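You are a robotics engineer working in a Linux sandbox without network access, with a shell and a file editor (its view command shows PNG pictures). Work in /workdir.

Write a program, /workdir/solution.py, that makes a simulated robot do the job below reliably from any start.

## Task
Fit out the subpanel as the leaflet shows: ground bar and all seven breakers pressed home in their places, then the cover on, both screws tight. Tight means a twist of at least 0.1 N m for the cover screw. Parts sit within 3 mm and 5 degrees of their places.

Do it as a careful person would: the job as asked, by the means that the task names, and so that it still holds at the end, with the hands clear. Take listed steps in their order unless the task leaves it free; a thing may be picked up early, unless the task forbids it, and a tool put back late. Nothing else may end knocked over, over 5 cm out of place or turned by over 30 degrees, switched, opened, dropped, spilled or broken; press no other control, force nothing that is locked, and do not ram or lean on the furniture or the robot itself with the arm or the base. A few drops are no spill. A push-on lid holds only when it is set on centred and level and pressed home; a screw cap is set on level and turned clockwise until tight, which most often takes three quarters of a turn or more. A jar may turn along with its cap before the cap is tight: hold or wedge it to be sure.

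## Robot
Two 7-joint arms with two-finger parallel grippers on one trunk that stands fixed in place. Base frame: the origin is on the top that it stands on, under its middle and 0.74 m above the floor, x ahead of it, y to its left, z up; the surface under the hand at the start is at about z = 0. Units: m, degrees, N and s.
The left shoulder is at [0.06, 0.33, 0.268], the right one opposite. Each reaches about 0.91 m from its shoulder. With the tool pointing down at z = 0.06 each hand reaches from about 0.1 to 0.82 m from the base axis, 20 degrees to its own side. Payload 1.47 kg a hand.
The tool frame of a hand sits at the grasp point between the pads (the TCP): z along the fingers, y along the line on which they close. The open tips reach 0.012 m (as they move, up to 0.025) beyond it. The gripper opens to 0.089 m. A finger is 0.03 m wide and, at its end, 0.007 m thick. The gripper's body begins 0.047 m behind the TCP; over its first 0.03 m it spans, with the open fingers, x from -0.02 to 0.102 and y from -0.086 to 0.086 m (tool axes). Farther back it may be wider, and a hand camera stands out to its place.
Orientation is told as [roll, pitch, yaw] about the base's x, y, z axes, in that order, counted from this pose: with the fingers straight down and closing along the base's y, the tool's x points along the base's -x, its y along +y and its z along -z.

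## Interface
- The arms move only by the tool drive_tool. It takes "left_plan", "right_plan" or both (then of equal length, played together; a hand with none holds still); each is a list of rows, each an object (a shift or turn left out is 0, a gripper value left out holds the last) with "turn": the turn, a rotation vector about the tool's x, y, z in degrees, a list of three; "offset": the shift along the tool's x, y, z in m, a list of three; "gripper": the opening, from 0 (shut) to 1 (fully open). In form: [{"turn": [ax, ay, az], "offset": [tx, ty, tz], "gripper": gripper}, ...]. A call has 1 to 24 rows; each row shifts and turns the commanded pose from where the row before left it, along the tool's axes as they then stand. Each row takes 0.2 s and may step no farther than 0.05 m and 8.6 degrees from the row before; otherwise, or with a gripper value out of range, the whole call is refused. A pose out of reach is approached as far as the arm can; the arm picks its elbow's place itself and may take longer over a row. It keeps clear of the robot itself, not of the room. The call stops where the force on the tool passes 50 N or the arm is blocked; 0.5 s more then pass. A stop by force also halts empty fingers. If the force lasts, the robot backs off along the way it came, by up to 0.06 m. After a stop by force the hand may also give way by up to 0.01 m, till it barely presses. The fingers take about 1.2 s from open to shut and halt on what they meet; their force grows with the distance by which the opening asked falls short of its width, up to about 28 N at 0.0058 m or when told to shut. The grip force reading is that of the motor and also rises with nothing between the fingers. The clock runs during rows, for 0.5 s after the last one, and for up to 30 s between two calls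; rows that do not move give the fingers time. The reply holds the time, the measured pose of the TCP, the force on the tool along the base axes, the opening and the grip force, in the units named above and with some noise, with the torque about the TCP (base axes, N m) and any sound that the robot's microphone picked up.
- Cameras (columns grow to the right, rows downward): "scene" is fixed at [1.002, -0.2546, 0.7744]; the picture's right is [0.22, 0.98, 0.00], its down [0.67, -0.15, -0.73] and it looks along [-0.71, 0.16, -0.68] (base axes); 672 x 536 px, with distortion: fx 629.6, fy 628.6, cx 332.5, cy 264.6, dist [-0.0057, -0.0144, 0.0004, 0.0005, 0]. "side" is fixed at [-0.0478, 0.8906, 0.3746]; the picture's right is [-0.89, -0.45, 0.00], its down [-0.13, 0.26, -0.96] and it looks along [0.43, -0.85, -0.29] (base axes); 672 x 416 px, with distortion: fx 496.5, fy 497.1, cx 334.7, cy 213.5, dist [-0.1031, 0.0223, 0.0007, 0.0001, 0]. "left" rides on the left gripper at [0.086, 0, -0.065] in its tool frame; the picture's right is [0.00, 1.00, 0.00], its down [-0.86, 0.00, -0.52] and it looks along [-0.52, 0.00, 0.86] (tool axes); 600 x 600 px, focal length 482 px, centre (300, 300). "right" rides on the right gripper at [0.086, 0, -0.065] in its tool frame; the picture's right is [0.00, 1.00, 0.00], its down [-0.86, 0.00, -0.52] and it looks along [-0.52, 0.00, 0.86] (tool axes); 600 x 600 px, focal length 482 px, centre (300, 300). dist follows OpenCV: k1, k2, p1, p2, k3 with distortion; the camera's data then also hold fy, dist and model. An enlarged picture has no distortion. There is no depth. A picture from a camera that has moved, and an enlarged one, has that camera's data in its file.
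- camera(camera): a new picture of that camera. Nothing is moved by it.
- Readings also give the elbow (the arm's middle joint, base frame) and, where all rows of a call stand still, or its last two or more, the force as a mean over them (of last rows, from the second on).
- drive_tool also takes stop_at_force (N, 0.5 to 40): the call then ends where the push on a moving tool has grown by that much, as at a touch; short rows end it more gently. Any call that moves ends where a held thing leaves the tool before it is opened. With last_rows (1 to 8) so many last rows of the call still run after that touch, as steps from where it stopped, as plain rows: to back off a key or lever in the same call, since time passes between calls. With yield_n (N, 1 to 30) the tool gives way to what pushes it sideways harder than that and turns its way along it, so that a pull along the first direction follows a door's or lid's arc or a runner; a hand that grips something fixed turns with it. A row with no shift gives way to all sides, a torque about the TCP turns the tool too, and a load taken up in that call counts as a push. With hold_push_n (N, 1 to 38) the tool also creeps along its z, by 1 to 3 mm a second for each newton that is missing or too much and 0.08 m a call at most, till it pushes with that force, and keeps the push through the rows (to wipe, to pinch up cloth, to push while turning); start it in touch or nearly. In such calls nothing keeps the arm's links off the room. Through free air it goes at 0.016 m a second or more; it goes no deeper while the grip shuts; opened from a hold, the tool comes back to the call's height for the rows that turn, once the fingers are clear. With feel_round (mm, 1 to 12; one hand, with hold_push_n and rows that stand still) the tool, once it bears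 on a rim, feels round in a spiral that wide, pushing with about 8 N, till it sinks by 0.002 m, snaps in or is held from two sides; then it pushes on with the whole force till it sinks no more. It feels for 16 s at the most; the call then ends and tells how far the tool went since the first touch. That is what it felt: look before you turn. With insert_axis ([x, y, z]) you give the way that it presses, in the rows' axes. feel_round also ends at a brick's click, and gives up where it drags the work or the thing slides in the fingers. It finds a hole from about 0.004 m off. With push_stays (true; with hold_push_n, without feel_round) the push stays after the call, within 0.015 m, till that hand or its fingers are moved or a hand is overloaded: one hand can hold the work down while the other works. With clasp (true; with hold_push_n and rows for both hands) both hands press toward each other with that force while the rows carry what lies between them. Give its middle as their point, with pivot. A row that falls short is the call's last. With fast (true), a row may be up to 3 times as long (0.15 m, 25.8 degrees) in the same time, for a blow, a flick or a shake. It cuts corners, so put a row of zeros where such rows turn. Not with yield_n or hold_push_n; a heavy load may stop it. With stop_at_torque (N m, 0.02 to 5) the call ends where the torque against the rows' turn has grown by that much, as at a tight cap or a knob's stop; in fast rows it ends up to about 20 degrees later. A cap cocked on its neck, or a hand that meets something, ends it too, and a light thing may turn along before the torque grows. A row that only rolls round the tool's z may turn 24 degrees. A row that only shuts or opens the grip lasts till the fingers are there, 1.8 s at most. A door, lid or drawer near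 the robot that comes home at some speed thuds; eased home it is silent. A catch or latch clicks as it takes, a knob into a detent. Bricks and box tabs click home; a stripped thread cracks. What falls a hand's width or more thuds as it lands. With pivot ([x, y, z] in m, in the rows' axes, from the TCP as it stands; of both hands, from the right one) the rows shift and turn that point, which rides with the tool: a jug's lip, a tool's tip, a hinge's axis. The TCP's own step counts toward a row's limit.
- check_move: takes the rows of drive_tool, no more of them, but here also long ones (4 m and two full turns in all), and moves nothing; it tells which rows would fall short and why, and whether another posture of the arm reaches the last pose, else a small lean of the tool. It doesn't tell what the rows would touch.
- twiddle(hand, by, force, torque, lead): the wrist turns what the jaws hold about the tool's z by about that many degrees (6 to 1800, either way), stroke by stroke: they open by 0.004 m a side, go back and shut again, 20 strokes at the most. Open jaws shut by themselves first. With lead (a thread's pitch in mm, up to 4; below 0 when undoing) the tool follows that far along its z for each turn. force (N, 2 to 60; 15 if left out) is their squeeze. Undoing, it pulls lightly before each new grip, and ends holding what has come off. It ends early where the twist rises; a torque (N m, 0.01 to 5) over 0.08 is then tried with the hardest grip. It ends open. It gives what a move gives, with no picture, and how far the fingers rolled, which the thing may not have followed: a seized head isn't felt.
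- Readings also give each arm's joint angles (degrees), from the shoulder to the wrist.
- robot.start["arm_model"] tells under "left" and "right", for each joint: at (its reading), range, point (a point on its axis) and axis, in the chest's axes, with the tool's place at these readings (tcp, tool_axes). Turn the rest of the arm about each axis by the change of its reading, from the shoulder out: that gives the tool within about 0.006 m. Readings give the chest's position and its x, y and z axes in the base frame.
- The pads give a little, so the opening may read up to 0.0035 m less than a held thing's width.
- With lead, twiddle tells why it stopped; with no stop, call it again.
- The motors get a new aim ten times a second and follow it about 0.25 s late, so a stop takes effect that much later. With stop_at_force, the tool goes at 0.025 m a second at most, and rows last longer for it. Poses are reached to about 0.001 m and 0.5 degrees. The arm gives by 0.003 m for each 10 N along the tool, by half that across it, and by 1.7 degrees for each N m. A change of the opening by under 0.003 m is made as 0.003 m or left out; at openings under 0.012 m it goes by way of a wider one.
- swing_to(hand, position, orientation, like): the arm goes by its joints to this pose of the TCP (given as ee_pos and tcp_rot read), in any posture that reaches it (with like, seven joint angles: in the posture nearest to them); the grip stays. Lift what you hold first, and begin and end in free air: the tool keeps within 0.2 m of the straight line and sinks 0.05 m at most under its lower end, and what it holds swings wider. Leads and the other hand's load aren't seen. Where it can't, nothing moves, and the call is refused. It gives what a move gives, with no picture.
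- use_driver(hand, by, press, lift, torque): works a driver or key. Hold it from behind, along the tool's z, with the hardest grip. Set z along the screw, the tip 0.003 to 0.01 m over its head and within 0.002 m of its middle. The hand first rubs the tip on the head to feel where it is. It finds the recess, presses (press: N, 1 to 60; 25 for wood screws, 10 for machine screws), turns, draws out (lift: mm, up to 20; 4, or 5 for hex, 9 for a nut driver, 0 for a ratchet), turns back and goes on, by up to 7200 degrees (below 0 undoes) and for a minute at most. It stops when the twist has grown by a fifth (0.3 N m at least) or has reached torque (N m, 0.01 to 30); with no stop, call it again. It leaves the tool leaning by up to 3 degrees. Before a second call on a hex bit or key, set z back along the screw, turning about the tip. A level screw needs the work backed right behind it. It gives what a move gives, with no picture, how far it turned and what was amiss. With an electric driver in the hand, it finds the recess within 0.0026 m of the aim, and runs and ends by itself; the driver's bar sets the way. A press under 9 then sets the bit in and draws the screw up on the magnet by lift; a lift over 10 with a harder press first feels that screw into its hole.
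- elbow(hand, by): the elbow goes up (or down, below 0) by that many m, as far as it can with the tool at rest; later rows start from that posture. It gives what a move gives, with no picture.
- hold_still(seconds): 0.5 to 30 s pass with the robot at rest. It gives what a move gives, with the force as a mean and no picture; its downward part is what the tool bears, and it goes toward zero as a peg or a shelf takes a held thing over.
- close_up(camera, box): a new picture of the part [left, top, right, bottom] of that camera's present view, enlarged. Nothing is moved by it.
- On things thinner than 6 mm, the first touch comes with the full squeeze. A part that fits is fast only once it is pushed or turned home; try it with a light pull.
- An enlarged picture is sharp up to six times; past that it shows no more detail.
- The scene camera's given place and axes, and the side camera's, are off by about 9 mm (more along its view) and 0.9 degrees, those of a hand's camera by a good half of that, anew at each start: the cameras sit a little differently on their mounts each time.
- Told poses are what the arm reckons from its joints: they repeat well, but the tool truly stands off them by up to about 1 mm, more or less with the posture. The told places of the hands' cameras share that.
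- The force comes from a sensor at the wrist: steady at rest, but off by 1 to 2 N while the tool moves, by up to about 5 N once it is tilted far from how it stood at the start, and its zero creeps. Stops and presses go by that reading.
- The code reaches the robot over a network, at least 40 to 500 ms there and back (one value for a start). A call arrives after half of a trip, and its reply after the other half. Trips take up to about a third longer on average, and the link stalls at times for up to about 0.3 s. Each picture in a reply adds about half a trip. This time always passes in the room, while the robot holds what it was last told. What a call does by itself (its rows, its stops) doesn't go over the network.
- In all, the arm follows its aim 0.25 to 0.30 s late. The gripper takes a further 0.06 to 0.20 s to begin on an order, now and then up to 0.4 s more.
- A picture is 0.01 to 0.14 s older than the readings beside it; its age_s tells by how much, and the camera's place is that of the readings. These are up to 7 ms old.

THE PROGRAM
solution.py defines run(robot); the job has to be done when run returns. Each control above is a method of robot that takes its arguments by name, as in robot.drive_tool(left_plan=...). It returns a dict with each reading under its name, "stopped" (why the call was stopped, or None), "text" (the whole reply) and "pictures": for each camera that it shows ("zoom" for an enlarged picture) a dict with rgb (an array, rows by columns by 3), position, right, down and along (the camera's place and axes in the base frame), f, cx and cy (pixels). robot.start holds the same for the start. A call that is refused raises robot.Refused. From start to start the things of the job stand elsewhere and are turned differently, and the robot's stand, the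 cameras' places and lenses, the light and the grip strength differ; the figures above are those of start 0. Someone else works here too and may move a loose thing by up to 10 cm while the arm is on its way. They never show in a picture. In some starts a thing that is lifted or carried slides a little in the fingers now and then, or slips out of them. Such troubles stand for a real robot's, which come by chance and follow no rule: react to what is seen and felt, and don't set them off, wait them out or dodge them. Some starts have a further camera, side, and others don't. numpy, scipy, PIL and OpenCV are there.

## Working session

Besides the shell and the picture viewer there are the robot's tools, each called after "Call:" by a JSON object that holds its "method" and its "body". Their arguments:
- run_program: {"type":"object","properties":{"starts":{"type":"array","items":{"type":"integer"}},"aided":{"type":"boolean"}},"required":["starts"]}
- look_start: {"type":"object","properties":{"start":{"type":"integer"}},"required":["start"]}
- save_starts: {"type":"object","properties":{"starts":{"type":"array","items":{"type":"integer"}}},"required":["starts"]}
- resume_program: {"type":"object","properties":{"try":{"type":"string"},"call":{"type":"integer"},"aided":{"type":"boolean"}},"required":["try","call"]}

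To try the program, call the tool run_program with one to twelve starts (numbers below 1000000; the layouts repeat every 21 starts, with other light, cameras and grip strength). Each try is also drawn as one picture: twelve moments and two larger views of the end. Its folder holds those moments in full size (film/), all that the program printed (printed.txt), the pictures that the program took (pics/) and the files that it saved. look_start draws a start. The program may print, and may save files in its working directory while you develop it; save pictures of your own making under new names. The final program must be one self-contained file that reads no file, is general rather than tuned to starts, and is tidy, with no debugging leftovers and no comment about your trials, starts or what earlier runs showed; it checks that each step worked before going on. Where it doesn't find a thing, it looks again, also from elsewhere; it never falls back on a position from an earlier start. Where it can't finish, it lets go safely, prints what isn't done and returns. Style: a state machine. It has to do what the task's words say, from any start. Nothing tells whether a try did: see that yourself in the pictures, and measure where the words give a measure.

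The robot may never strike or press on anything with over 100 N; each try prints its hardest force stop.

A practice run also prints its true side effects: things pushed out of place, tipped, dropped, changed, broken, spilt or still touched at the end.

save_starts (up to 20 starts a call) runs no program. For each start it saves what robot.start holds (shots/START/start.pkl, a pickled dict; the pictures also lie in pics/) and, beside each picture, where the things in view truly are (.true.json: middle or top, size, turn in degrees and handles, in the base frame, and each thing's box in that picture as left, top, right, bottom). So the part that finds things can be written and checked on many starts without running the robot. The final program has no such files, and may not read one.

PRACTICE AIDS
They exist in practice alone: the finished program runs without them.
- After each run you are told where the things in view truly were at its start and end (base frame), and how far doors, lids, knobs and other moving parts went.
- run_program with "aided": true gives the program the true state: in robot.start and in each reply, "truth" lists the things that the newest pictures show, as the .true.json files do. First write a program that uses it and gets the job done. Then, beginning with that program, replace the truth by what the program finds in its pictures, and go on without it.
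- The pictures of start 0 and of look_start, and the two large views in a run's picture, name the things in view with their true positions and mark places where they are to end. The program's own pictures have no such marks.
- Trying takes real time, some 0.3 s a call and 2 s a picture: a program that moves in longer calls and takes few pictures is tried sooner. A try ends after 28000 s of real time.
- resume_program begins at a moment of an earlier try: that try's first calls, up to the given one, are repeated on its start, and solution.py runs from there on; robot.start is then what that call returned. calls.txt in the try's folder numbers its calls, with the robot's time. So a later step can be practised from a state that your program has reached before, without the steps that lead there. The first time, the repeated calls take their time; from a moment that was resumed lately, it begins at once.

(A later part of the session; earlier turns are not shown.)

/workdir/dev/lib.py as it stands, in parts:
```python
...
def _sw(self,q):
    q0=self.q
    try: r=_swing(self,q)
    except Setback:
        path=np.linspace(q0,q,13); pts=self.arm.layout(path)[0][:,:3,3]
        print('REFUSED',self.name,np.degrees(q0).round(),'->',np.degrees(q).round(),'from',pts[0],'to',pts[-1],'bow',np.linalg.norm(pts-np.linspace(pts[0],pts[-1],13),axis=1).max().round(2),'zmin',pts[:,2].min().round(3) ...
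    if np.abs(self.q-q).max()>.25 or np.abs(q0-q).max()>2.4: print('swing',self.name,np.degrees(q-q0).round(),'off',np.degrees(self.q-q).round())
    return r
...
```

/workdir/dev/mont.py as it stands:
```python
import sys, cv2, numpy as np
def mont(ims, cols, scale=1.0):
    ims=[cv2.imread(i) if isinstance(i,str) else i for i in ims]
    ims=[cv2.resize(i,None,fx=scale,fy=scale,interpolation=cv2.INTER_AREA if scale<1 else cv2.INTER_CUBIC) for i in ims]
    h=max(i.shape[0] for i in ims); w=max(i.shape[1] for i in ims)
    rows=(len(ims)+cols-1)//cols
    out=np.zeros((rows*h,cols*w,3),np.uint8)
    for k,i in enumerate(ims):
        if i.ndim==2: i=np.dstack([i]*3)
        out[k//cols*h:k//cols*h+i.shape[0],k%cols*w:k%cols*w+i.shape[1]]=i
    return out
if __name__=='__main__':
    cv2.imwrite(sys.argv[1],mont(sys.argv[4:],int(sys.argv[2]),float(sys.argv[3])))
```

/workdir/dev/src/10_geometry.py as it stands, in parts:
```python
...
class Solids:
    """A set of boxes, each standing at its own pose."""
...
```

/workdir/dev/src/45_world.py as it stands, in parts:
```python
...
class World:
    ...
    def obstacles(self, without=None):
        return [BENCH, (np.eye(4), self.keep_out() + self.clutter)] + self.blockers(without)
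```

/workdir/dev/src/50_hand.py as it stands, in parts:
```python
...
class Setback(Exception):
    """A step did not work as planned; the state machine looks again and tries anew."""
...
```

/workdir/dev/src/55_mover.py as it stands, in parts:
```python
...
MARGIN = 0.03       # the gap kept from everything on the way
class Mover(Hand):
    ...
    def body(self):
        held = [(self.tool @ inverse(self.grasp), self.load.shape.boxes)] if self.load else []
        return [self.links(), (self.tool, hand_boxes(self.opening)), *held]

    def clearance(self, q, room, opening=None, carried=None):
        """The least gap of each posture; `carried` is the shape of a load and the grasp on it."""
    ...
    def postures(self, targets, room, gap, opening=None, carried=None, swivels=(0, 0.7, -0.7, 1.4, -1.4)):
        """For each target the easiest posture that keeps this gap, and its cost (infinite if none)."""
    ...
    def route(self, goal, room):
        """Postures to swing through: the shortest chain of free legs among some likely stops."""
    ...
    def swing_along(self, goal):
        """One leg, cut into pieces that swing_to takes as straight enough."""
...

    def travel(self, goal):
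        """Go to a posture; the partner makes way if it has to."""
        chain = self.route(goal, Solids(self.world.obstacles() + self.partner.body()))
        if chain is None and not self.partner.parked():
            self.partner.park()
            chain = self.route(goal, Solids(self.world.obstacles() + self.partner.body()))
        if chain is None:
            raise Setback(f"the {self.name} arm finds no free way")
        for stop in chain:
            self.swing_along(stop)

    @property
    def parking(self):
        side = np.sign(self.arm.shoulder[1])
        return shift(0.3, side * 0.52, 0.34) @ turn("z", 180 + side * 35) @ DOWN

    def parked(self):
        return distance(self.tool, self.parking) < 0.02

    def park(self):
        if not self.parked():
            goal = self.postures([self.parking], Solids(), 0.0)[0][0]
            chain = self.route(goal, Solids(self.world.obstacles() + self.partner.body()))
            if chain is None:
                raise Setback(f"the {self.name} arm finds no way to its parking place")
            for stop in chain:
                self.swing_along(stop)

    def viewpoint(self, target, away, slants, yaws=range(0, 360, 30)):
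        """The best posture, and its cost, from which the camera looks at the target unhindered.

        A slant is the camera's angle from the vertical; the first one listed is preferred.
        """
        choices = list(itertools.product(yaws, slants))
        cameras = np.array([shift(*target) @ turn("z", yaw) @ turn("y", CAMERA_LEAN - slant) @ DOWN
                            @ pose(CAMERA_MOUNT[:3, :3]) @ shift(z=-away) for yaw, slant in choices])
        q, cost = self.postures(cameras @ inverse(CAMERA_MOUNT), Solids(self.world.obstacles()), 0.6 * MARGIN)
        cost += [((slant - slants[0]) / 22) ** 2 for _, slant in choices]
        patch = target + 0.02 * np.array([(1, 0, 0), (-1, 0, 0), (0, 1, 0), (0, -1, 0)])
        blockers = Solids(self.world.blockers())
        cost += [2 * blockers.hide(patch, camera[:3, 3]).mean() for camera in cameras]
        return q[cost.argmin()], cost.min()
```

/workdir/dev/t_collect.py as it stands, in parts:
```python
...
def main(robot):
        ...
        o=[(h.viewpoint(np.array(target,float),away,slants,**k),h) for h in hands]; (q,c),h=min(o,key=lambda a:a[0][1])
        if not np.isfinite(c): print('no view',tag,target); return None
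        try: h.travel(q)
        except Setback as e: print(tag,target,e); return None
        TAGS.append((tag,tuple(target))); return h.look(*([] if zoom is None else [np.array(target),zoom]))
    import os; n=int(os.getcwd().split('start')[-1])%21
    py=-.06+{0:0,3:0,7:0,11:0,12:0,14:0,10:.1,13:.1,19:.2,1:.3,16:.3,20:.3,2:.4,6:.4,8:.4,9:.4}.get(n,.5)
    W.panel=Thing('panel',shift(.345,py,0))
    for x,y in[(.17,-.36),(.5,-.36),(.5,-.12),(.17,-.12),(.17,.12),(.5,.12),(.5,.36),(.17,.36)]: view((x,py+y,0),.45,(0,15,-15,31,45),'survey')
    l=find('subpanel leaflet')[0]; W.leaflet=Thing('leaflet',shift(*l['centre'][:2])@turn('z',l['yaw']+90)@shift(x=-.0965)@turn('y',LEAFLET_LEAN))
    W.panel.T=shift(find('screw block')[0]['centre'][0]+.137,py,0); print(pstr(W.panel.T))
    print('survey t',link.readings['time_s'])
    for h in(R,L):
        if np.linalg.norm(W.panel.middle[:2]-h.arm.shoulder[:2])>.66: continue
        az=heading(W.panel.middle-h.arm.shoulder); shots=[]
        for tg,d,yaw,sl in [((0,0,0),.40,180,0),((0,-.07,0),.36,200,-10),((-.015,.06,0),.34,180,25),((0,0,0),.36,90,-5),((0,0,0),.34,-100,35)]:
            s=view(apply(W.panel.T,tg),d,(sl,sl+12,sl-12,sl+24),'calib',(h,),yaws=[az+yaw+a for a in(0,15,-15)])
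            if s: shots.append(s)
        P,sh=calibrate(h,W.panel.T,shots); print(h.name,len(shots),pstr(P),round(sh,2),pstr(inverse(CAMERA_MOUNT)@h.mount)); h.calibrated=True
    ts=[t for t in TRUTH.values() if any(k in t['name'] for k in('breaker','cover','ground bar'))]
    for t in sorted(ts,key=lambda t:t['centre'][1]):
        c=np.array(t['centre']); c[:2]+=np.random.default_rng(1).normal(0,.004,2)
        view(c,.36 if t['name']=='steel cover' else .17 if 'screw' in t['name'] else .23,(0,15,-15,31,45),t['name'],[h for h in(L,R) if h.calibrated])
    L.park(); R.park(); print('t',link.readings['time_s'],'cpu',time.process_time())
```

```bash
cd /workdir; python3 - <<'E'
p='dev/src/55_mover.py'; s=open(p).read()
a=s.index("    def travel(self, goal):"); b=s.index("    @property\n    def parking")
s=s[:a]+'''    def travel(self, goal, meeting=False):
        """Go to a posture. Unless the hands are to meet, the partner makes way if it has to."""
        carried = self.load and (self.load.shape, self.grasp)
        partner = self.partner.body()
        crowded = self.clearance(goal[None], Solids(partner), carried=carried)[0] < (0.0 if meeting else MARGIN)
        chain = None if crowded else self.route(goal, Solids(self.world.obstacles() + partner))
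        if chain is None and not meeting and not self.partner.parked():
            self.partner.park()
            chain = self.route(goal, Solids(self.world.obstacles() + self.partner.body()))
        if chain is None:
            raise Setback(f"the {self.name} arm finds no free way")
        for stop in chain:
            self.swing_along(stop)

'''+s[b:]
a=s.index("            goal = self.postures([self.parking]"); b=s.index("    def viewpoint")
s=s[:a]+'''            self.travel(self.postures([self.parking], Solids(), 0.0)[0][0], meeting=True)

'''+s[b:]
open(p,'w').write(s)
p='dev/t_collect.py'; s=open(p).read()
s=s.replace("(0,15,-15,31,45),'survey')","(0,15,-15,31,45),'survey',[L if py+y>0 else R])")
s=s.replace("[h for h in(L,R) if h.calibrated])","[L if c[1]>-.08 or not R.calibrated else R])").replace(".17 if 'screw'",".2 if 'screw'")
open(p,'w').write(s); open('solution.py','w').write(s)
p='dev/lib.py'; s=open(p).read()
s=s.replace("    if np.abs(self.q-q).max()>.25 or np.abs(q0-q).max()>2.4:","    if np.abs(self.q-q).max()>.45:"); open(p,'w').write(s)
E
rm -rf runs/011_* runs/012_* runs/013_* runs/014_*; df -h /workdir | tail -1
```

```text
/dev/vda        252G  1.8G   80G   3% /
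```

Call:
{"method": "run_program", "body": {"starts": [0,1,2,3,4,5,6,7,8,9,10,11], "aided": true}}

```text
start 0: the program ran to its end; ended at 102 s after 64 calls; force stops 0; side effects: none; picture: runs/015_start0/film.png
truly, at the start (base frame, m): steel cover middle [0.38, -0.362, 0.011], turned -92.0 degrees; red double breaker middle [0.446, 0.112, 0.027], turned -174.0 degrees; yellow breaker middle [0.346, 0.17, 0.013], turned -94.0 degrees; yellow breaker middle [0.121, 0.165, 0.013], turned 101.0 degrees; blue breaker middle [0.097, -0.103, 0.013], turned 48.0 degrees; green breaker middle [0.222, 0.183, 0.013], turned -159.0 degrees; yellow breaker middle [0.221, 0.288, 0.035], turned -74.0 degrees; blue breaker middle [0.213, 0.381, 0.013], turned -139.0 degrees; ground bar middle [0.342, 0.304, 0.006], turned 69.0 degrees; cover screw middle [0.475, 0.036, 0.004], turned -5.0 degrees; cover screw middle [0.261, 0.107, 0.004], turned 39.0 degrees; subpanel leaflet middle [0.6, -0.035, 0.133], turned -91.0 degrees; subpanel screwdriver middle [0.215, -0.126, 0.015], turned -76.0 degrees; screw block middle [0.208, 0.068, 0.007], turned -90.0 degrees
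truly, at the end (base frame, m): steel cover middle [0.38, -0.362, 0.011], turned -92.0 degrees; red double breaker middle [0.446, 0.112, 0.027], turned -174.0 degrees; yellow breaker middle [0.346, 0.17, 0.013], turned -94.0 degrees; yellow breaker middle [0.121, 0.165, 0.013], turned 101.0 degrees; blue breaker middle [0.097, -0.103, 0.013], turned 48.0 degrees; green breaker middle [0.222, 0.183, 0.013], turned -159.0 degrees; yellow breaker middle [0.221, 0.288, 0.035], turned -74.0 degrees; blue breaker middle [0.213, 0.381, 0.013], turned -139.0 degrees; ground bar middle [0.342, 0.304, 0.006], turned 69.0 degrees; cover screw middle [0.475, 0.036, 0.004], turned -5.0 degrees; cover screw middle [0.261, 0.107, 0.004], turned 39.0 degrees; blue handwheel middle [0.31, -0.537, 0.01], turned -90.0 degrees; red handwheel middle [0.24, -0.537, 0.01], turned -90.0 degrees; red handwheel middle [0.38, -0.537, 0.01], turned -90.0 degrees; bonnet nut middle [0.31, -0.607, 0.008], turned -90.0 degrees; bonnet nut middle [0.24, -0.607, 0.008], turned -90.0 degrees
swing right [ -3. -63.  -2.  17.  10.  54. -20.] off [-119.    6.    1.  -14.   -5.   60. -112.]
[345. -60.   0.] rpy[0. 0. 0.]
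survey t 30.3
right 5 [344.44 -59.68   0.03] rpy[ 0.03 -0.02 -0.09] 0.97 [ 3.3   1.9  -1.29] rpy[0.49 0.19 0.52]
left 5 [345.06 -59.75  -0.01] rpy[ 0.01 -0.03 -0.05] 0.97 [2.78 0.32 2.54] rpy[0.25 0.27 0.19]
t 101.5 cpu 2.518783997

start 1: the program ran to its end; ended at 107 s after 64 calls; force stops 0; side effects: none; picture: runs/015_start1/film.png
truly, at the start (base frame, m): steel cover middle [0.327, -0.083, 0.011], turned -168.0 degrees; red double breaker middle [0.472, 0.193, 0.027], turned 97.0 degrees; yellow breaker middle [0.126, 0.643, 0.013], turned -57.0 degrees; yellow breaker middle [0.401, 0.602, 0.013], turned 124.0 degrees; blue breaker middle [0.373, 0.462, 0.013], turned -82.0 degrees; green breaker middle [0.47, 0.35, 0.013], turned -154.0 degrees; yellow breaker middle [0.602, 0.555, 0.013], turned 141.0 degrees; blue breaker middle [0.277, 0.533, 0.013], turned -73.0 degrees; ground bar middle [0.473, 0.524, 0.008], turned -78.0 degrees; cover screw middle [0.288, 0.419, 0.004], turned -39.0 degrees; cover screw middle [0.304, 0.057, 0.004], turned 167.0 degrees; subpanel screwdriver middle [0.206, 0.143, 0.015], turned -60.0 degrees; subpanel leaflet middle [0.624, 0.24, 0.133], turned -90.0 degrees; red handwheel middle [0.38, -0.237, 0.01], turned -90.0 degrees; blue handwheel middle [0.45, -0.237, 0.01], turned -90.0 degrees; blue handwheel middle [0.31, -0.237, 0.01], turned -90.0 degrees
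truly, at the end (base frame, m): steel cover middle [0.327, -0.083, 0.011], turned -168.0 degrees; red double breaker middle [0.472, 0.193, 0.027], turned 97.0 degrees; yellow breaker middle [0.126, 0.643, 0.013], turned -57.0 degrees; yellow breaker middle [0.401, 0.602, 0.013], turned 124.0 degrees; blue breaker middle [0.373, 0.462, 0.013], turned -82.0 degrees; green breaker middle [0.47, 0.35, 0.013], turned -154.0 degrees; yellow breaker middle [0.602, 0.555, 0.013], turned 141.0 degrees; blue breaker middle [0.277, 0.533, 0.013], turned -73.0 degrees; ground bar middle [0.473, 0.524, 0.008], turned -78.0 degrees; cover screw middle [0.288, 0.419, 0.004], turned -39.0 degrees; cover screw middle [0.304, 0.057, 0.004], turned 167.0 degrees; water manifold middle [0.331, -0.64, 0.039], turned -90.0 degrees; valve cartridge middle [0.315, -0.382, 0.028], turned -90.0 degrees; valve cartridge middle [0.255, -0.382, 0.028], turned -90.0 degrees; valve cartridge middle [0.375, -0.382, 0.028], turned -90.0 degrees; cartridge block middle [0.345, -0.382, 0.007], turned -90.0 degrees
swing left [-25. -12. -24. -16. -20.  -3. -53.] off [-49.  23.   0.  -0.  45.  -0. -44.]
[345. 240.   0.] rpy[0. 0. 0.]
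survey t 29.8
right 5 [344.64 240.4   -0.13] rpy[-0.01 -0.03  0.34] 0.98 [-2.82 -3.3  -0.33] rpy[ 0.04 -0.08 -0.11]
left 5 [345.07 240.64  -0.04] rpy[ 0.   -0.02 -0.01] 0.91 [-0.23  3.34  6.38] rpy[0.11 0.38 0.06]
t 106.8 cpu 2.437644629

start 2: the program ran to its end; ended at 95 s after 53 calls; force stops 0; side effects: none; picture: runs/015_start2/film.png
truly, at the start (base frame, m): steel cover middle [0.366, 0.033, 0.011], turned -176.0 degrees; red double breaker middle [0.46, 0.496, 0.027], turned -4.0 degrees; yellow breaker middle [0.32, 0.617, 0.013], turned -105.0 degrees; yellow breaker middle [0.47, 0.61, 0.013], turned 109.0 degrees; blue breaker middle [0.341, 0.736, 0.013], turned -164.0 degrees; green breaker middle [0.601, 0.626, 0.013], turned -147.0 degrees; yellow breaker middle [0.181, 0.699, 0.013], turned 102.0 degrees; blue breaker middle [0.025, 0.502, 0.013], turned 139.0 degrees; ground bar middle [0.459, 0.736, 0.006], turned -64.0 degrees; cover screw middle [0.526, 0.674, 0.004], turned 19.0 degrees; cover screw middle [0.138, 0.437, 0.004], turned 122.0 degrees; red handwheel middle [0.38, -0.137, 0.01], turned -90.0 degrees; blue handwheel middle [0.45, -0.137, 0.01], turned -90.0 degrees; blue handwheel middle [0.31, -0.137, 0.01], turned -90.0 degrees; red handwheel middle [0.24, -0.137, 0.01], turned -90.0 degrees; bonnet nut middle [0.38, -0.207, 0.008], turned -90.0 degrees
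truly, at the end (base frame, m): steel cover middle [0.366, 0.033, 0.011], turned -176.0 degrees; red double breaker middle [0.46, 0.496, 0.027], turned -4.0 degrees; yellow breaker middle [0.32, 0.617, 0.013], turned -105.0 degrees; yellow breaker middle [0.47, 0.61, 0.013], turned 109.0 degrees; blue breaker middle [0.341, 0.736, 0.013], turned -164.0 degrees; green breaker middle [0.601, 0.626, 0.013], turned -147.0 degrees; yellow breaker middle [0.181, 0.699, 0.013], turned 102.0 degrees; blue breaker middle [0.025, 0.502, 0.013], turned 139.0 degrees; ground bar middle [0.459, 0.736, 0.006], turned -64.0 degrees; cover screw middle [0.526, 0.674, 0.004], turned 19.0 degrees; cover screw middle [0.138, 0.437, 0.004], turned 122.0 degrees; water manifold middle [0.331, -0.54, 0.039], turned -90.0 degrees; screw block middle [0.208, 0.468, 0.007], turned -90.0 degrees; valve cartridge middle [0.315, -0.282, 0.028], turned -90.0 degrees; valve cartridge middle [0.255, -0.282, 0.028], turned -90.0 degrees; manifold leaflet middle [0.614, -0.54, 0.133], turned -90.0 degrees
[345. 340.   0.] rpy[0. 0. 0.]
survey t 31.2
left 5 [345.07 339.78  -0.45] rpy[-0.05 -0.05 -0.17] 0.98 [ 1.06 -5.3   1.32] rpy[-0.85  0.07 -0.11]
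t 95.0 cpu 2.08672952

start 3: the program ran to its end; ended at 90 s after 61 calls; force stops 0; side effects: none; picture: runs/015_start3/film.png
truly, at the start (base frame, m): steel cover middle [0.304, -0.36, 0.011], turned 173.0 degrees; red double breaker middle [0.467, 0.086, 0.027], turned 51.0 degrees; yellow breaker middle [0.238, 0.171, 0.013], turned 6.0 degrees; yellow breaker middle [0.465, 0.163, 0.013], turned -168.0 degrees; blue breaker middle [0.116, 0.006, 0.013], turned 98.0 degrees; green breaker middle [0.483, -0.019, 0.013], turned -90.0 degrees; yellow breaker middle [0.225, 0.302, 0.013], turned -178.0 degrees; blue breaker middle [0.333, 0.343, 0.013], turned -38.0 degrees; ground bar middle [0.503, 0.28, 0.006], turned 115.0 degrees; cover screw middle [0.021, 0.077, 0.004], turned 174.0 degrees; cover screw middle [0.39, 0.209, 0.004], turned 33.0 degrees; subpanel leaflet middle [0.624, -0.06, 0.133], turned -90.0 degrees; subpanel screwdriver middle [0.215, -0.102, 0.015], turned -96.0 degrees; screw block middle [0.208, 0.068, 0.007], turned -90.0 degrees
truly, at the end (base frame, m): steel cover middle [0.304, -0.36, 0.011], turned 173.0 degrees; red double breaker middle [0.467, 0.086, 0.027], turned 51.0 degrees; yellow breaker middle [0.238, 0.171, 0.013], turned 6.0 degrees; yellow breaker middle [0.465, 0.163, 0.013], turned -168.0 degrees; blue breaker middle [0.116, 0.006, 0.013], turned 98.0 degrees; green breaker middle [0.483, -0.019, 0.013], turned -90.0 degrees; yellow breaker middle [0.225, 0.302, 0.013], turned -178.0 degrees; blue breaker middle [0.333, 0.343, 0.013], turned -38.0 degrees; ground bar middle [0.503, 0.28, 0.006], turned 115.0 degrees; cover screw middle [0.021, 0.077, 0.004], turned 174.0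 degrees; cover screw middle [0.39, 0.209, 0.004], turned 33.0 degrees; blue handwheel middle [0.31, -0.537, 0.01], turned -90.0 degrees; red handwheel middle [0.24, -0.537, 0.01], turned -90.0 degrees; red handwheel middle [0.38, -0.537, 0.01], turned -90.0 degrees; bonnet nut middle [0.31, -0.607, 0.008], turned -90.0 degrees; bonnet nut middle [0.24, -0.607, 0.008], turned -90.0 degrees
swing right [ -3. -63.  -2.  16.  11.  55. -20.] off [  -3.   36.   -0.  -13. -179. -179.  168.]
[345. -60.   0.] rpy[0. 0. 0.]
survey t 22.6
right 5 [344.87 -59.88  -0.21] rpy[ 0.02 -0.04 -0.16] 0.97 [-3.07 -4.27 -8.28] rpy[-0.93 -0.08  0.67]
left 5 [345.33 -59.64  -0.33] rpy[0.03 0.01 0.02] 0.98 [-0.03  0.58 11.55] rpy[ 0.15  0.49 -0.15]
no view cover screw [0.02 0.08 0.  ]
t 89.5 cpu 2.330236562

start 4: the program ran to its end; ended at 74 s after 50 calls; force stops 0; side effects: none; picture: runs/015_start4/film.png
truly, at the start (base frame, m): steel cover middle [0.319, 0.102, 0.011], turned -5.0 degrees; red double breaker middle [0.24, 0.816, 0.027], turned -3.0 degrees; yellow breaker middle [0.073, 0.653, 0.013], turned 24.0 degrees; yellow breaker middle [0.357, 0.824, 0.013], turned -28.0 degrees; blue breaker middle [0.109, 0.819, 0.013], turned -48.0 degrees; green breaker middle [0.479, 0.477, 0.013], turned 45.0 degrees; yellow breaker middle [0.231, 0.7, 0.013], turned 39.0 degrees; blue breaker middle [0.342, 0.657, 0.035], turned 100.0 degrees; ground bar middle [0.527, 0.742, 0.006], turned 61.0 degrees; cover screw middle [0.417, 0.723, 0.004], turned 139.0 degrees; cover screw middle [0.475, 0.602, 0.004], turned 1.0 degrees; blue handwheel middle [0.45, -0.037, 0.01], turned -90.0 degrees; red handwheel middle [0.38, -0.037, 0.01], turned -90.0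 degrees; bonnet nut middle [0.45, -0.107, 0.008], turned -90.0 degrees; blue handwheel middle [0.31, -0.037, 0.01], turned -90.0 degrees; bonnet nut middle [0.38, -0.107, 0.008], turned -90.0 degrees
truly, at the end (base frame, m): steel cover middle [0.319, 0.102, 0.011], turned -5.0 degrees; red double breaker middle [0.24, 0.816, 0.027], turned -3.0 degrees; yellow breaker middle [0.073, 0.653, 0.013], turned 24.0 degrees; yellow breaker middle [0.357, 0.824, 0.013], turned -28.0 degrees; blue breaker middle [0.109, 0.819, 0.013], turned -48.0 degrees; green breaker middle [0.479, 0.477, 0.013], turned 45.0 degrees; yellow breaker middle [0.231, 0.7, 0.013], turned 39.0 degrees; blue breaker middle [0.342, 0.657, 0.035], turned 100.0 degrees; ground bar middle [0.527, 0.742, 0.006], turned 61.0 degrees; cover screw middle [0.417, 0.723, 0.004], turned 139.0 degrees; cover screw middle [0.475, 0.602, 0.004], turned 1.0 degrees; water manifold middle [0.331, -0.44, 0.039], turned -90.0 degrees; screw block middle [0.208, 0.568, 0.007], turned -90.0 degrees; subpanel screwdriver middle [0.172, 0.348, 0.015], turned -99.0 degrees; manifold leaflet middle [0.614, -0.44, 0.133], turned -90.0 degrees; subpanel leaflet middle [0.624, 0.44, 0.133], turned -90.0 degrees
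REFUSED left [-18. -44.  26. 130.   1. 118. 147.] -> [-38. -71.   4. 125. -25.  98. 106.] from [0.2  0.3  0.35] to [0.11 0.49 0.52] bow 0.05 zmin 0.35
survey (0.17, 0.56, 0) swing_to was refused: it found no way there; nothing moved
[345. 440.   0.] rpy[0. 0. 0.]
survey t 25.9
left 5 [344.71 440.23  -0.17] rpy[-0.01 -0.06 -0.03] 0.98 [ 0.69  5.95 -3.72] rpy[0.16 0.01 0.26]
t 73.9 cpu 1.886211869

start 5: the program ran to its end; ended at 74 s after 51 calls; force stops 0; side effects: none; picture: runs/015_start5/film.png
truly, at the start (base frame, m): steel cover middle [0.315, 0.126, 0.011], turned 16.0 degrees; red double breaker middle [0.49, 0.715, 0.027], turned 177.0 degrees; yellow breaker middle [0.071, 0.714, 0.013], turned -52.0 degrees; yellow breaker middle [0.226, 0.746, 0.013], turned 45.0 degrees; blue breaker middle [0.37, 0.698, 0.013], turned 177.0 degrees; green breaker middle [0.425, 0.85, 0.013], turned -18.0 degrees; yellow breaker middle [0.415, 0.608, 0.035], turned 69.0 degrees; blue breaker middle [0.11, 0.54, 0.013], turned 116.0 degrees; ground bar middle [0.472, 0.491, 0.006], turned -132.0 degrees; cover screw middle [0.346, 0.821, 0.004], turned 16.0 degrees; red handwheel middle [0.38, -0.037, 0.01], turned -90.0 degrees; blue handwheel middle [0.45, -0.037, 0.01], turned -90.0 degrees; blue handwheel middle [0.31, -0.037, 0.01], turned -90.0 degrees; bonnet nut middle [0.38, -0.107, 0.008], turned -90.0 degrees; red handwheel middle [0.24, -0.037, 0.01], turned -90.0 degrees; bonnet nut middle [0.45, -0.107, 0.008], turned -90.0 degrees
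truly, at the end (base frame, m): steel cover middle [0.315, 0.126, 0.011], turned 16.0 degrees; red double breaker middle [0.49, 0.715, 0.027], turned 177.0 degrees; yellow breaker middle [0.071, 0.714, 0.013], turned -52.0 degrees; yellow breaker middle [0.226, 0.746, 0.013], turned 45.0 degrees; blue breaker middle [0.37, 0.698, 0.013], turned 177.0 degrees; green breaker middle [0.425, 0.85, 0.013], turned -18.0 degrees; yellow breaker middle [0.415, 0.608, 0.035], turned 69.0 degrees; blue breaker middle [0.11, 0.54, 0.013], turned 116.0 degrees; ground bar middle [0.472, 0.491, 0.006], turned -132.0 degrees; cover screw middle [0.281, 0.275, 0.004], turned 59.0 degrees; cover screw middle [0.346, 0.821, 0.004], turned 16.0 degrees; water manifold middle [0.331, -0.44, 0.039], turned -90.0 degrees; screw block middle [0.208, 0.568, 0.007], turned -90.0 degrees; subpanel screwdriver middle [0.211, 0.378, 0.015], turned -89.0 degrees; manifold leaflet middle [0.614, -0.44, 0.133], turned -90.0 degrees; subpanel leaflet middle [0.624, 0.44, 0.133], turned -90.0 degrees
REFUSED left [-18. -44.  25. 130.   1. 118. 146.] -> [-38. -71.   3. 125. -25.  98. 106.] from [0.21 0.3  0.35] to [0.11 0.49 0.52] bow 0.05 zmin 0.35
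survey (0.17, 0.56, 0) swing_to was refused: it found no way there; nothing moved
[345. 440.   0.] rpy[0. 0. 0.]
survey t 28.2
left 5 [345.83 440.02  -0.27] rpy[-0.01 -0.08 -0.33] 0.94 [-1.36  4.91 -7.87] rpy[-0.03 -0.07  0.26]
t 74.1 cpu 1.957394288

start 6: the program ran to its end; ended at 75 s after 52 calls; force stops 0; side effects: none; picture: runs/015_start6/film.png
truly, at the start (base frame, m): steel cover middle [0.279, 0.019, 0.011], turned -167.0 degrees; red double breaker middle [0.586, 0.646, 0.027], turned -150.0 degrees; yellow breaker middle [0.113, 0.536, 0.013], turned 59.0 degrees; yellow breaker middle [0.531, 0.732, 0.013], turned 12.0 degrees; blue breaker middle [0.414, 0.569, 0.013], turned 114.0 degrees; green breaker middle [0.357, 0.759, 0.013], turned 5.0 degrees; yellow breaker middle [0.244, 0.777, 0.013], turned 36.0 degrees; blue breaker middle [0.228, 0.639, 0.013], turned 11.0 degrees; ground bar middle [0.366, 0.658, 0.006], turned -9.0 degrees; cover screw middle [0.311, 0.523, 0.004], turned -9.0 degrees; cover screw middle [0.157, 0.623, 0.004], turned -152.0 degrees; red handwheel middle [0.38, -0.137, 0.01], turned -90.0 degrees; blue handwheel middle [0.45, -0.137, 0.01], turned -90.0 degrees; blue handwheel middle [0.31, -0.137, 0.01], turned -90.0 degrees; red handwheel middle [0.24, -0.137, 0.01], turned -90.0 degrees; subpanel leaflet middle [0.613, 0.34, 0.133], turned -89.0 degrees
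truly, at the end (base frame, m): steel cover middle [0.279, 0.019, 0.011], turned -167.0 degrees; red double breaker middle [0.586, 0.646, 0.027], turned -150.0 degrees; yellow breaker middle [0.113, 0.536, 0.013], turned 59.0 degrees; yellow breaker middle [0.531, 0.732, 0.013], turned 12.0 degrees; blue breaker middle [0.414, 0.569, 0.013], turned 114.0 degrees; green breaker middle [0.357, 0.759, 0.013], turned 5.0 degrees; yellow breaker middle [0.244, 0.777, 0.013], turned 36.0 degrees; blue breaker middle [0.228, 0.639, 0.013], turned 11.0 degrees; ground bar middle [0.366, 0.658, 0.006], turned -9.0 degrees; cover screw middle [0.311, 0.523, 0.004], turned -9.0 degrees; cover screw middle [0.157, 0.623, 0.004], turned -152.0 degrees; water manifold middle [0.331, -0.54, 0.039], turned -90.0 degrees; screw block middle [0.208, 0.468, 0.007], turned -90.0 degrees; valve cartridge middle [0.315, -0.282, 0.028], turned -90.0 degrees; valve cartridge middle [0.255, -0.282, 0.028], turned -90.0 degrees; manifold leaflet middle [0.614, -0.54, 0.133], turned -90.0 degrees
[345. 340.   0.] rpy[0. 0. 0.]
survey t 23.7
left 5 [345.28 339.98  -0.45] rpy[ 0.   -0.05 -0.1 ] 0.99 [-3.11 -4.63 -0.19] rpy[-0.2   0.25  0.37]
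t 74.5 cpu 2.011267062

start 7: the program ran to its end; ended at 100 s after 65 calls; force stops 0; side effects: none; picture: runs/015_start7/film.png
truly, at the start (base frame, m): steel cover middle [0.331, -0.347, 0.011], turned 5.0 degrees; red double breaker middle [0.102, 0.122, 0.027], turned 176.0 degrees; yellow breaker middle [0.438, 0.111, 0.013], turned -1.0 degrees; yellow breaker middle [0.608, 0.298, 0.013], turned -11.0 degrees; blue breaker middle [0.164, 0.242, 0.013], turned -24.0 degrees; green breaker middle [0.099, -0.072, 0.013], turned 9.0 degrees; yellow breaker middle [0.245, 0.349, 0.013], turned 16.0 degrees; blue breaker middle [0.32, 0.186, 0.013], turned -177.0 degrees; ground bar middle [0.376, 0.345, 0.006], turned -143.0 degrees; cover screw middle [0.522, 0.2, 0.004], turned -93.0 degrees; cover screw middle [0.12, 0.016, 0.004], turned -168.0 degrees; subpanel leaflet middle [0.62, -0.067, 0.133], turned -90.0 degrees; screw block middle [0.208, 0.068, 0.007], turned -90.0 degrees; subpanel screwdriver middle [0.218, -0.115, 0.015], turned -94.0 degrees
truly, at the end (base frame, m): steel cover middle [0.331, -0.347, 0.011], turned 5.0 degrees; red double breaker middle [0.102, 0.122, 0.027], turned 176.0 degrees; yellow breaker middle [0.438, 0.111, 0.013], turned -1.0 degrees; yellow breaker middle [0.608, 0.298, 0.013], turned -11.0 degrees; blue breaker middle [0.164, 0.242, 0.013], turned -24.0 degrees; green breaker middle [0.099, -0.072, 0.013], turned 9.0 degrees; yellow breaker middle [0.245, 0.349, 0.013], turned 16.0 degrees; blue breaker middle [0.32, 0.186, 0.013], turned -177.0 degrees; ground bar middle [0.376, 0.345, 0.006], turned -143.0 degrees; cover screw middle [0.522, 0.2, 0.004], turned -93.0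 degrees; cover screw middle [0.12, 0.016, 0.004], turned -168.0 degrees; blue handwheel middle [0.31, -0.537, 0.01], turned -90.0 degrees; red handwheel middle [0.24, -0.537, 0.01], turned -90.0 degrees; red handwheel middle [0.38, -0.537, 0.01], turned -90.0 degrees; bonnet nut middle [0.31, -0.607, 0.008], turned -90.0 degrees; bonnet nut middle [0.24, -0.607, 0.008], turned -90.0 degrees
swing right [ -3. -63.  -2.  17.  10.  54. -20.] off [  -2.   35.   -0.  -13. -179. -178.  168.]
[345. -60.   0.] rpy[0. 0. 0.]
survey t 24.7
right 5 [345.38 -59.84   0.05] rpy[ 0.   -0.04  0.14] 0.98 [ 3.51 -0.04 -2.68] rpy[-0.27  0.07 -0.49]
left 5 [345.22 -60.08   0.61] rpy[ 0.   -0.06 -0.16] 0.98 [ 5.56  0.43 -1.18] rpy[0.45 0.26 0.31]
t 99.8 cpu 2.437555103

start 8: the program ran to its end; ended at 71 s after 54 calls; force stops 0; side effects: none; picture: runs/015_start8/film.png
truly, at the start (base frame, m): steel cover middle [0.324, 0.008, 0.011], turned -180.0 degrees; red double breaker middle [0.376, 0.705, 0.027], turned -103.0 degrees; yellow breaker middle [0.282, 0.569, 0.013], turned 175.0 degrees; yellow breaker middle [0.491, 0.715, 0.013], turned -174.0 degrees; blue breaker middle [0.261, 0.76, 0.013], turned -130.0 degrees; green breaker middle [0.068, 0.498, 0.013], turned 55.0 degrees; yellow breaker middle [0.442, 0.591, 0.013], turned -1.0 degrees; blue breaker middle [0.235, 0.664, 0.013], turned 3.0 degrees; ground bar middle [0.452, 0.434, 0.006], turned 79.0 degrees; cover screw middle [0.13, 0.625, 0.004], turned -97.0 degrees; cover screw middle [0.398, 0.524, 0.004], turned 123.0 degrees; subpanel leaflet middle [0.585, 0.267, 0.133], turned -89.0 degrees; red handwheel middle [0.38, -0.137, 0.01], turned -90.0 degrees; blue handwheel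 middle [0.45, -0.137, 0.01], turned -90.0 degrees; blue handwheel middle [0.31, -0.137, 0.01], turned -90.0 degrees; red handwheel middle [0.24, -0.137, 0.01], turned -90.0 degrees
truly, at the end (base frame, m): steel cover middle [0.324, 0.008, 0.011], turned -180.0 degrees; red double breaker middle [0.376, 0.705, 0.027], turned -103.0 degrees; yellow breaker middle [0.282, 0.569, 0.013], turned 175.0 degrees; yellow breaker middle [0.491, 0.715, 0.013], turned -174.0 degrees; blue breaker middle [0.261, 0.76, 0.013], turned -130.0 degrees; green breaker middle [0.068, 0.498, 0.013], turned 55.0 degrees; yellow breaker middle [0.442, 0.591, 0.013], turned -1.0 degrees; blue breaker middle [0.235, 0.664, 0.013], turned 3.0 degrees; ground bar middle [0.452, 0.434, 0.006], turned 79.0 degrees; cover screw middle [0.13, 0.625, 0.004], turned -97.0 degrees; cover screw middle [0.398, 0.524, 0.004], turned 123.0 degrees; water manifold middle [0.331, -0.54, 0.039], turned -90.0 degrees; screw block middle [0.208, 0.468, 0.007], turned -90.0 degrees; valve cartridge middle [0.315, -0.282, 0.028], turned -90.0 degrees; valve cartridge middle [0.255, -0.282, 0.028], turned -90.0 degrees; manifold leaflet middle [0.614, -0.54, 0.133], turned -90.0 degrees
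[345. 340.   0.] rpy[0. 0. 0.]
survey t 22.9
left 5 [344.3  340.3    0.58] rpy[0.01 0.01 0.06] 0.97 [-0.63 -5.14 -0.61] rpy[-0.15 -0.14  0.31]
t 71.2 cpu 2.082137873

start 9: the program ran to its end; ended at 87 s after 53 calls; force stops 0; side effects: none; picture: runs/015_start9/film.png
truly, at the start (base frame, m): steel cover middle [0.213, 0.016, 0.011], turned -170.0 degrees; red double breaker middle [0.416, 0.694, 0.027], turned 58.0 degrees; yellow breaker middle [0.142, 0.579, 0.013], turned 127.0 degrees; yellow breaker middle [0.473, 0.539, 0.013], turned 91.0 degrees; blue breaker middle [0.117, 0.446, 0.013], turned -48.0 degrees; green breaker middle [0.291, 0.674, 0.013], turned -80.0 degrees; yellow breaker middle [0.146, 0.694, 0.013], turned 170.0 degrees; blue breaker middle [0.347, 0.533, 0.013], turned -1.0 degrees; ground bar middle [0.219, 0.772, 0.006], turned 171.0 degrees; cover screw middle [0.138, 0.207, 0.004], turned 135.0 degrees; cover screw middle [0.455, 0.446, 0.004], turned 1.0 degrees; blue handwheel middle [0.45, -0.137, 0.01], turned -90.0 degrees; red handwheel middle [0.38, -0.137, 0.01], turned -90.0 degrees; subpanel leaflet middle [0.603, 0.256, 0.133], turned -89.0 degrees; blue handwheel middle [0.31, -0.137, 0.01], turned -90.0 degrees; rubber mallet middle [0.81, -0.12, 0.169], turned 90.0 degrees
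truly, at the end (base frame, m): steel cover middle [0.213, 0.016, 0.011], turned -170.0 degrees; red double breaker middle [0.416, 0.694, 0.027], turned 58.0 degrees; yellow breaker middle [0.142, 0.579, 0.013], turned 127.0 degrees; yellow breaker middle [0.473, 0.539, 0.013], turned 91.0 degrees; blue breaker middle [0.117, 0.446, 0.013], turned -48.0 degrees; green breaker middle [0.291, 0.674, 0.013], turned -80.0 degrees; yellow breaker middle [0.146, 0.694, 0.013], turned 170.0 degrees; blue breaker middle [0.347, 0.533, 0.013], turned -1.0 degrees; ground bar middle [0.219, 0.772, 0.006], turned 171.0 degrees; cover screw middle [0.138, 0.207, 0.004], turned 135.0 degrees; cover screw middle [0.455, 0.446, 0.004], turned 1.0 degrees; water manifold middle [0.331, -0.54, 0.039], turned -90.0 degrees; screw block middle [0.208, 0.468, 0.007], turned -90.0 degrees; valve cartridge middle [0.315, -0.282, 0.028], turned -90.0 degrees; valve cartridge middle [0.255, -0.282, 0.028], turned -90.0 degrees; manifold leaflet middle [0.614, -0.54, 0.133], turned -90.0 degrees
[345. 340.   0.] rpy[0. 0. 0.]
survey t 28.7
left 5 [344.7  339.48   0.22] rpy[ 0.   -0.03 -0.18] 0.97 [ 4.64  3.37 -1.2 ] rpy[ 0.25 -0.54  0.38]
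t 86.8 cpu 2.015497409

start 10: the program ran to its end; ended at 92 s after 64 calls; force stops 0; side effects: none; picture: runs/015_start10/film.png
truly, at the start (base frame, m): steel cover middle [0.38, -0.3, 0.011], turned -172.0 degrees; red double breaker middle [0.587, 0.344, 0.027], turned 63.0 degrees; yellow breaker middle [0.13, 0.036, 0.013], turned -89.0 degrees; yellow breaker middle [0.213, 0.372, 0.013], turned -147.0 degrees; blue breaker middle [0.446, 0.347, 0.013], turned -97.0 degrees; green breaker middle [0.091, 0.193, 0.013], turned 71.0 degrees; yellow breaker middle [0.221, 0.26, 0.013], turned 22.0 degrees; blue breaker middle [0.357, 0.464, 0.013], turned 1.0 degrees; ground bar middle [0.315, 0.326, 0.006], turned 79.0 degrees; cover screw middle [0.136, 0.108, 0.004], turned -101.0 degrees; cover screw middle [0.368, 0.362, 0.004], turned 119.0 degrees; subpanel leaflet middle [0.615, 0.05, 0.133], turned -91.0 degrees; subpanel screwdriver middle [0.22, -0.046, 0.015], turned -87.0 degrees; screw block middle [0.208, 0.168, 0.007], turned -90.0 degrees
truly, at the end (base frame, m): steel cover middle [0.38, -0.3, 0.011], turned -172.0 degrees; red double breaker middle [0.587, 0.344, 0.027], turned 63.0 degrees; yellow breaker middle [0.13, 0.036, 0.013], turned -89.0 degrees; yellow breaker middle [0.213, 0.372, 0.013], turned -147.0 degrees; blue breaker middle [0.446, 0.347, 0.013], turned -97.0 degrees; green breaker middle [0.091, 0.193, 0.013], turned 71.0 degrees; yellow breaker middle [0.221, 0.26, 0.013], turned 22.0 degrees; blue breaker middle [0.357, 0.464, 0.013], turned 1.0 degrees; ground bar middle [0.315, 0.326, 0.006], turned 79.0 degrees; cover screw middle [0.136, 0.108, 0.004], turned -101.0 degrees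; cover screw middle [0.368, 0.362, 0.004], turned 119.0 degrees; valve cartridge middle [0.315, -0.582, 0.028], turned -90.0 degrees; valve cartridge middle [0.255, -0.582, 0.028], turned -90.0 degrees; bonnet nut middle [0.31, -0.507, 0.008], turned -90.0 degrees; valve cartridge middle [0.375, -0.582, 0.028], turned -90.0 degrees; bonnet nut middle [0.24, -0.507, 0.008], turned -90.0 degrees
swing left [ 107.  -64.  -16.   38.  -10.    0. -127.] off [ 44.   9. -10.  -1. -26.   7.  36.]
[345.  40.   0.] rpy[0. 0. 0.]
survey t 24.0
right 5 [344.96  39.85  -0.15] rpy[-0.02 -0.02 -0.02] 0.96 [-1.81  4.81 -0.05] rpy[ 0.25 -0.49  0.2 ]
left 5 [344.8   40.29  -0.04] rpy[-0.03 -0.05 -0.13] 0.98 [-1.66 -0.58 -4.48] rpy[ 0.43  0.08 -0.23]
t 92.3 cpu 2.436362161

start 11: the program ran to its end; ended at 96 s after 65 calls; force stops 0; side effects: none; picture: runs/015_start11/film.png
truly, at the start (base frame, m): steel cover middle [0.283, -0.366, 0.011], turned 176.0 degrees; red double breaker middle [0.448, 0.312, 0.027], turned -65.0 degrees; yellow breaker middle [0.032, 0.148, 0.013], turned -82.0 degrees; yellow breaker middle [0.204, 0.269, 0.013], turned -89.0 degrees; blue breaker middle [0.128, -0.065, 0.013], turned 145.0 degrees; green breaker middle [0.235, 0.376, 0.013], turned 137.0 degrees; yellow breaker middle [0.644, 0.282, 0.013], turned 96.0 degrees; blue breaker middle [0.367, 0.154, 0.013], turned 50.0 degrees; ground bar middle [0.532, 0.199, 0.006], turned 9.0 degrees; cover screw middle [0.477, 0.04, 0.004], turned -94.0 degrees; cover screw middle [0.128, 0.165, 0.004], turned 0.0 degrees; subpanel leaflet middle [0.62, -0.06, 0.133], turned -89.0 degrees; subpanel screwdriver middle [0.223, -0.119, 0.015], turned -89.0 degrees;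 screw block middle [0.208, 0.068, 0.007], turned -90.0 degrees
truly, at the end (base frame, m): steel cover middle [0.283, -0.366, 0.011], turned 176.0 degrees; red double breaker middle [0.448, 0.312, 0.027], turned -65.0 degrees; yellow breaker middle [0.032, 0.148, 0.013], turned -82.0 degrees; yellow breaker middle [0.204, 0.269, 0.013], turned -89.0 degrees; blue breaker middle [0.128, -0.065, 0.013], turned 145.0 degrees; green breaker middle [0.235, 0.376, 0.013], turned 137.0 degrees; yellow breaker middle [0.644, 0.282, 0.013], turned 96.0 degrees; blue breaker middle [0.367, 0.154, 0.013], turned 50.0 degrees; ground bar middle [0.532, 0.199, 0.006], turned 9.0 degrees; cover screw middle [0.477, 0.04, 0.004], turned -94.0 degrees; cover screw middle [0.128, 0.165, 0.004], turned 0.0 degrees; blue handwheel middle [0.31, -0.537, 0.01], turned -90.0 degrees; red handwheel middle [0.24, -0.537, 0.01], turned -90.0 degrees; red handwheel middle [0.38, -0.537, 0.01], turned -90.0 degrees; bonnet nut middle [0.31, -0.607, 0.008], turned -90.0 degrees; bonnet nut middle [0.24, -0.607, 0.008], turned -90.0 degrees
swing right [ -3. -63.  -2.  17.  11.  54. -20.] off [  -3.   35.   -0.  -13. -179. -178.  168.]
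[345. -60.   0.] rpy[0. 0. 0.]
survey t 22.8
right 5 [344.98 -59.51  -0.45] rpy[ 0.02 -0.03  0.06] 0.98 [-1.54  0.52  6.27] rpy[-0.53  0.56 -0.27]
left 5 [344.78 -59.7   -0.28] rpy[-0.01 -0.01 -0.04] 0.98 [ 2.95  2.84 -9.67] rpy[ 0.54  0.12 -0.09]
t 96.1 cpu 2.443233648
```

```bash
cd /workdir; du -sh runs
```

```text
885M	runs
```

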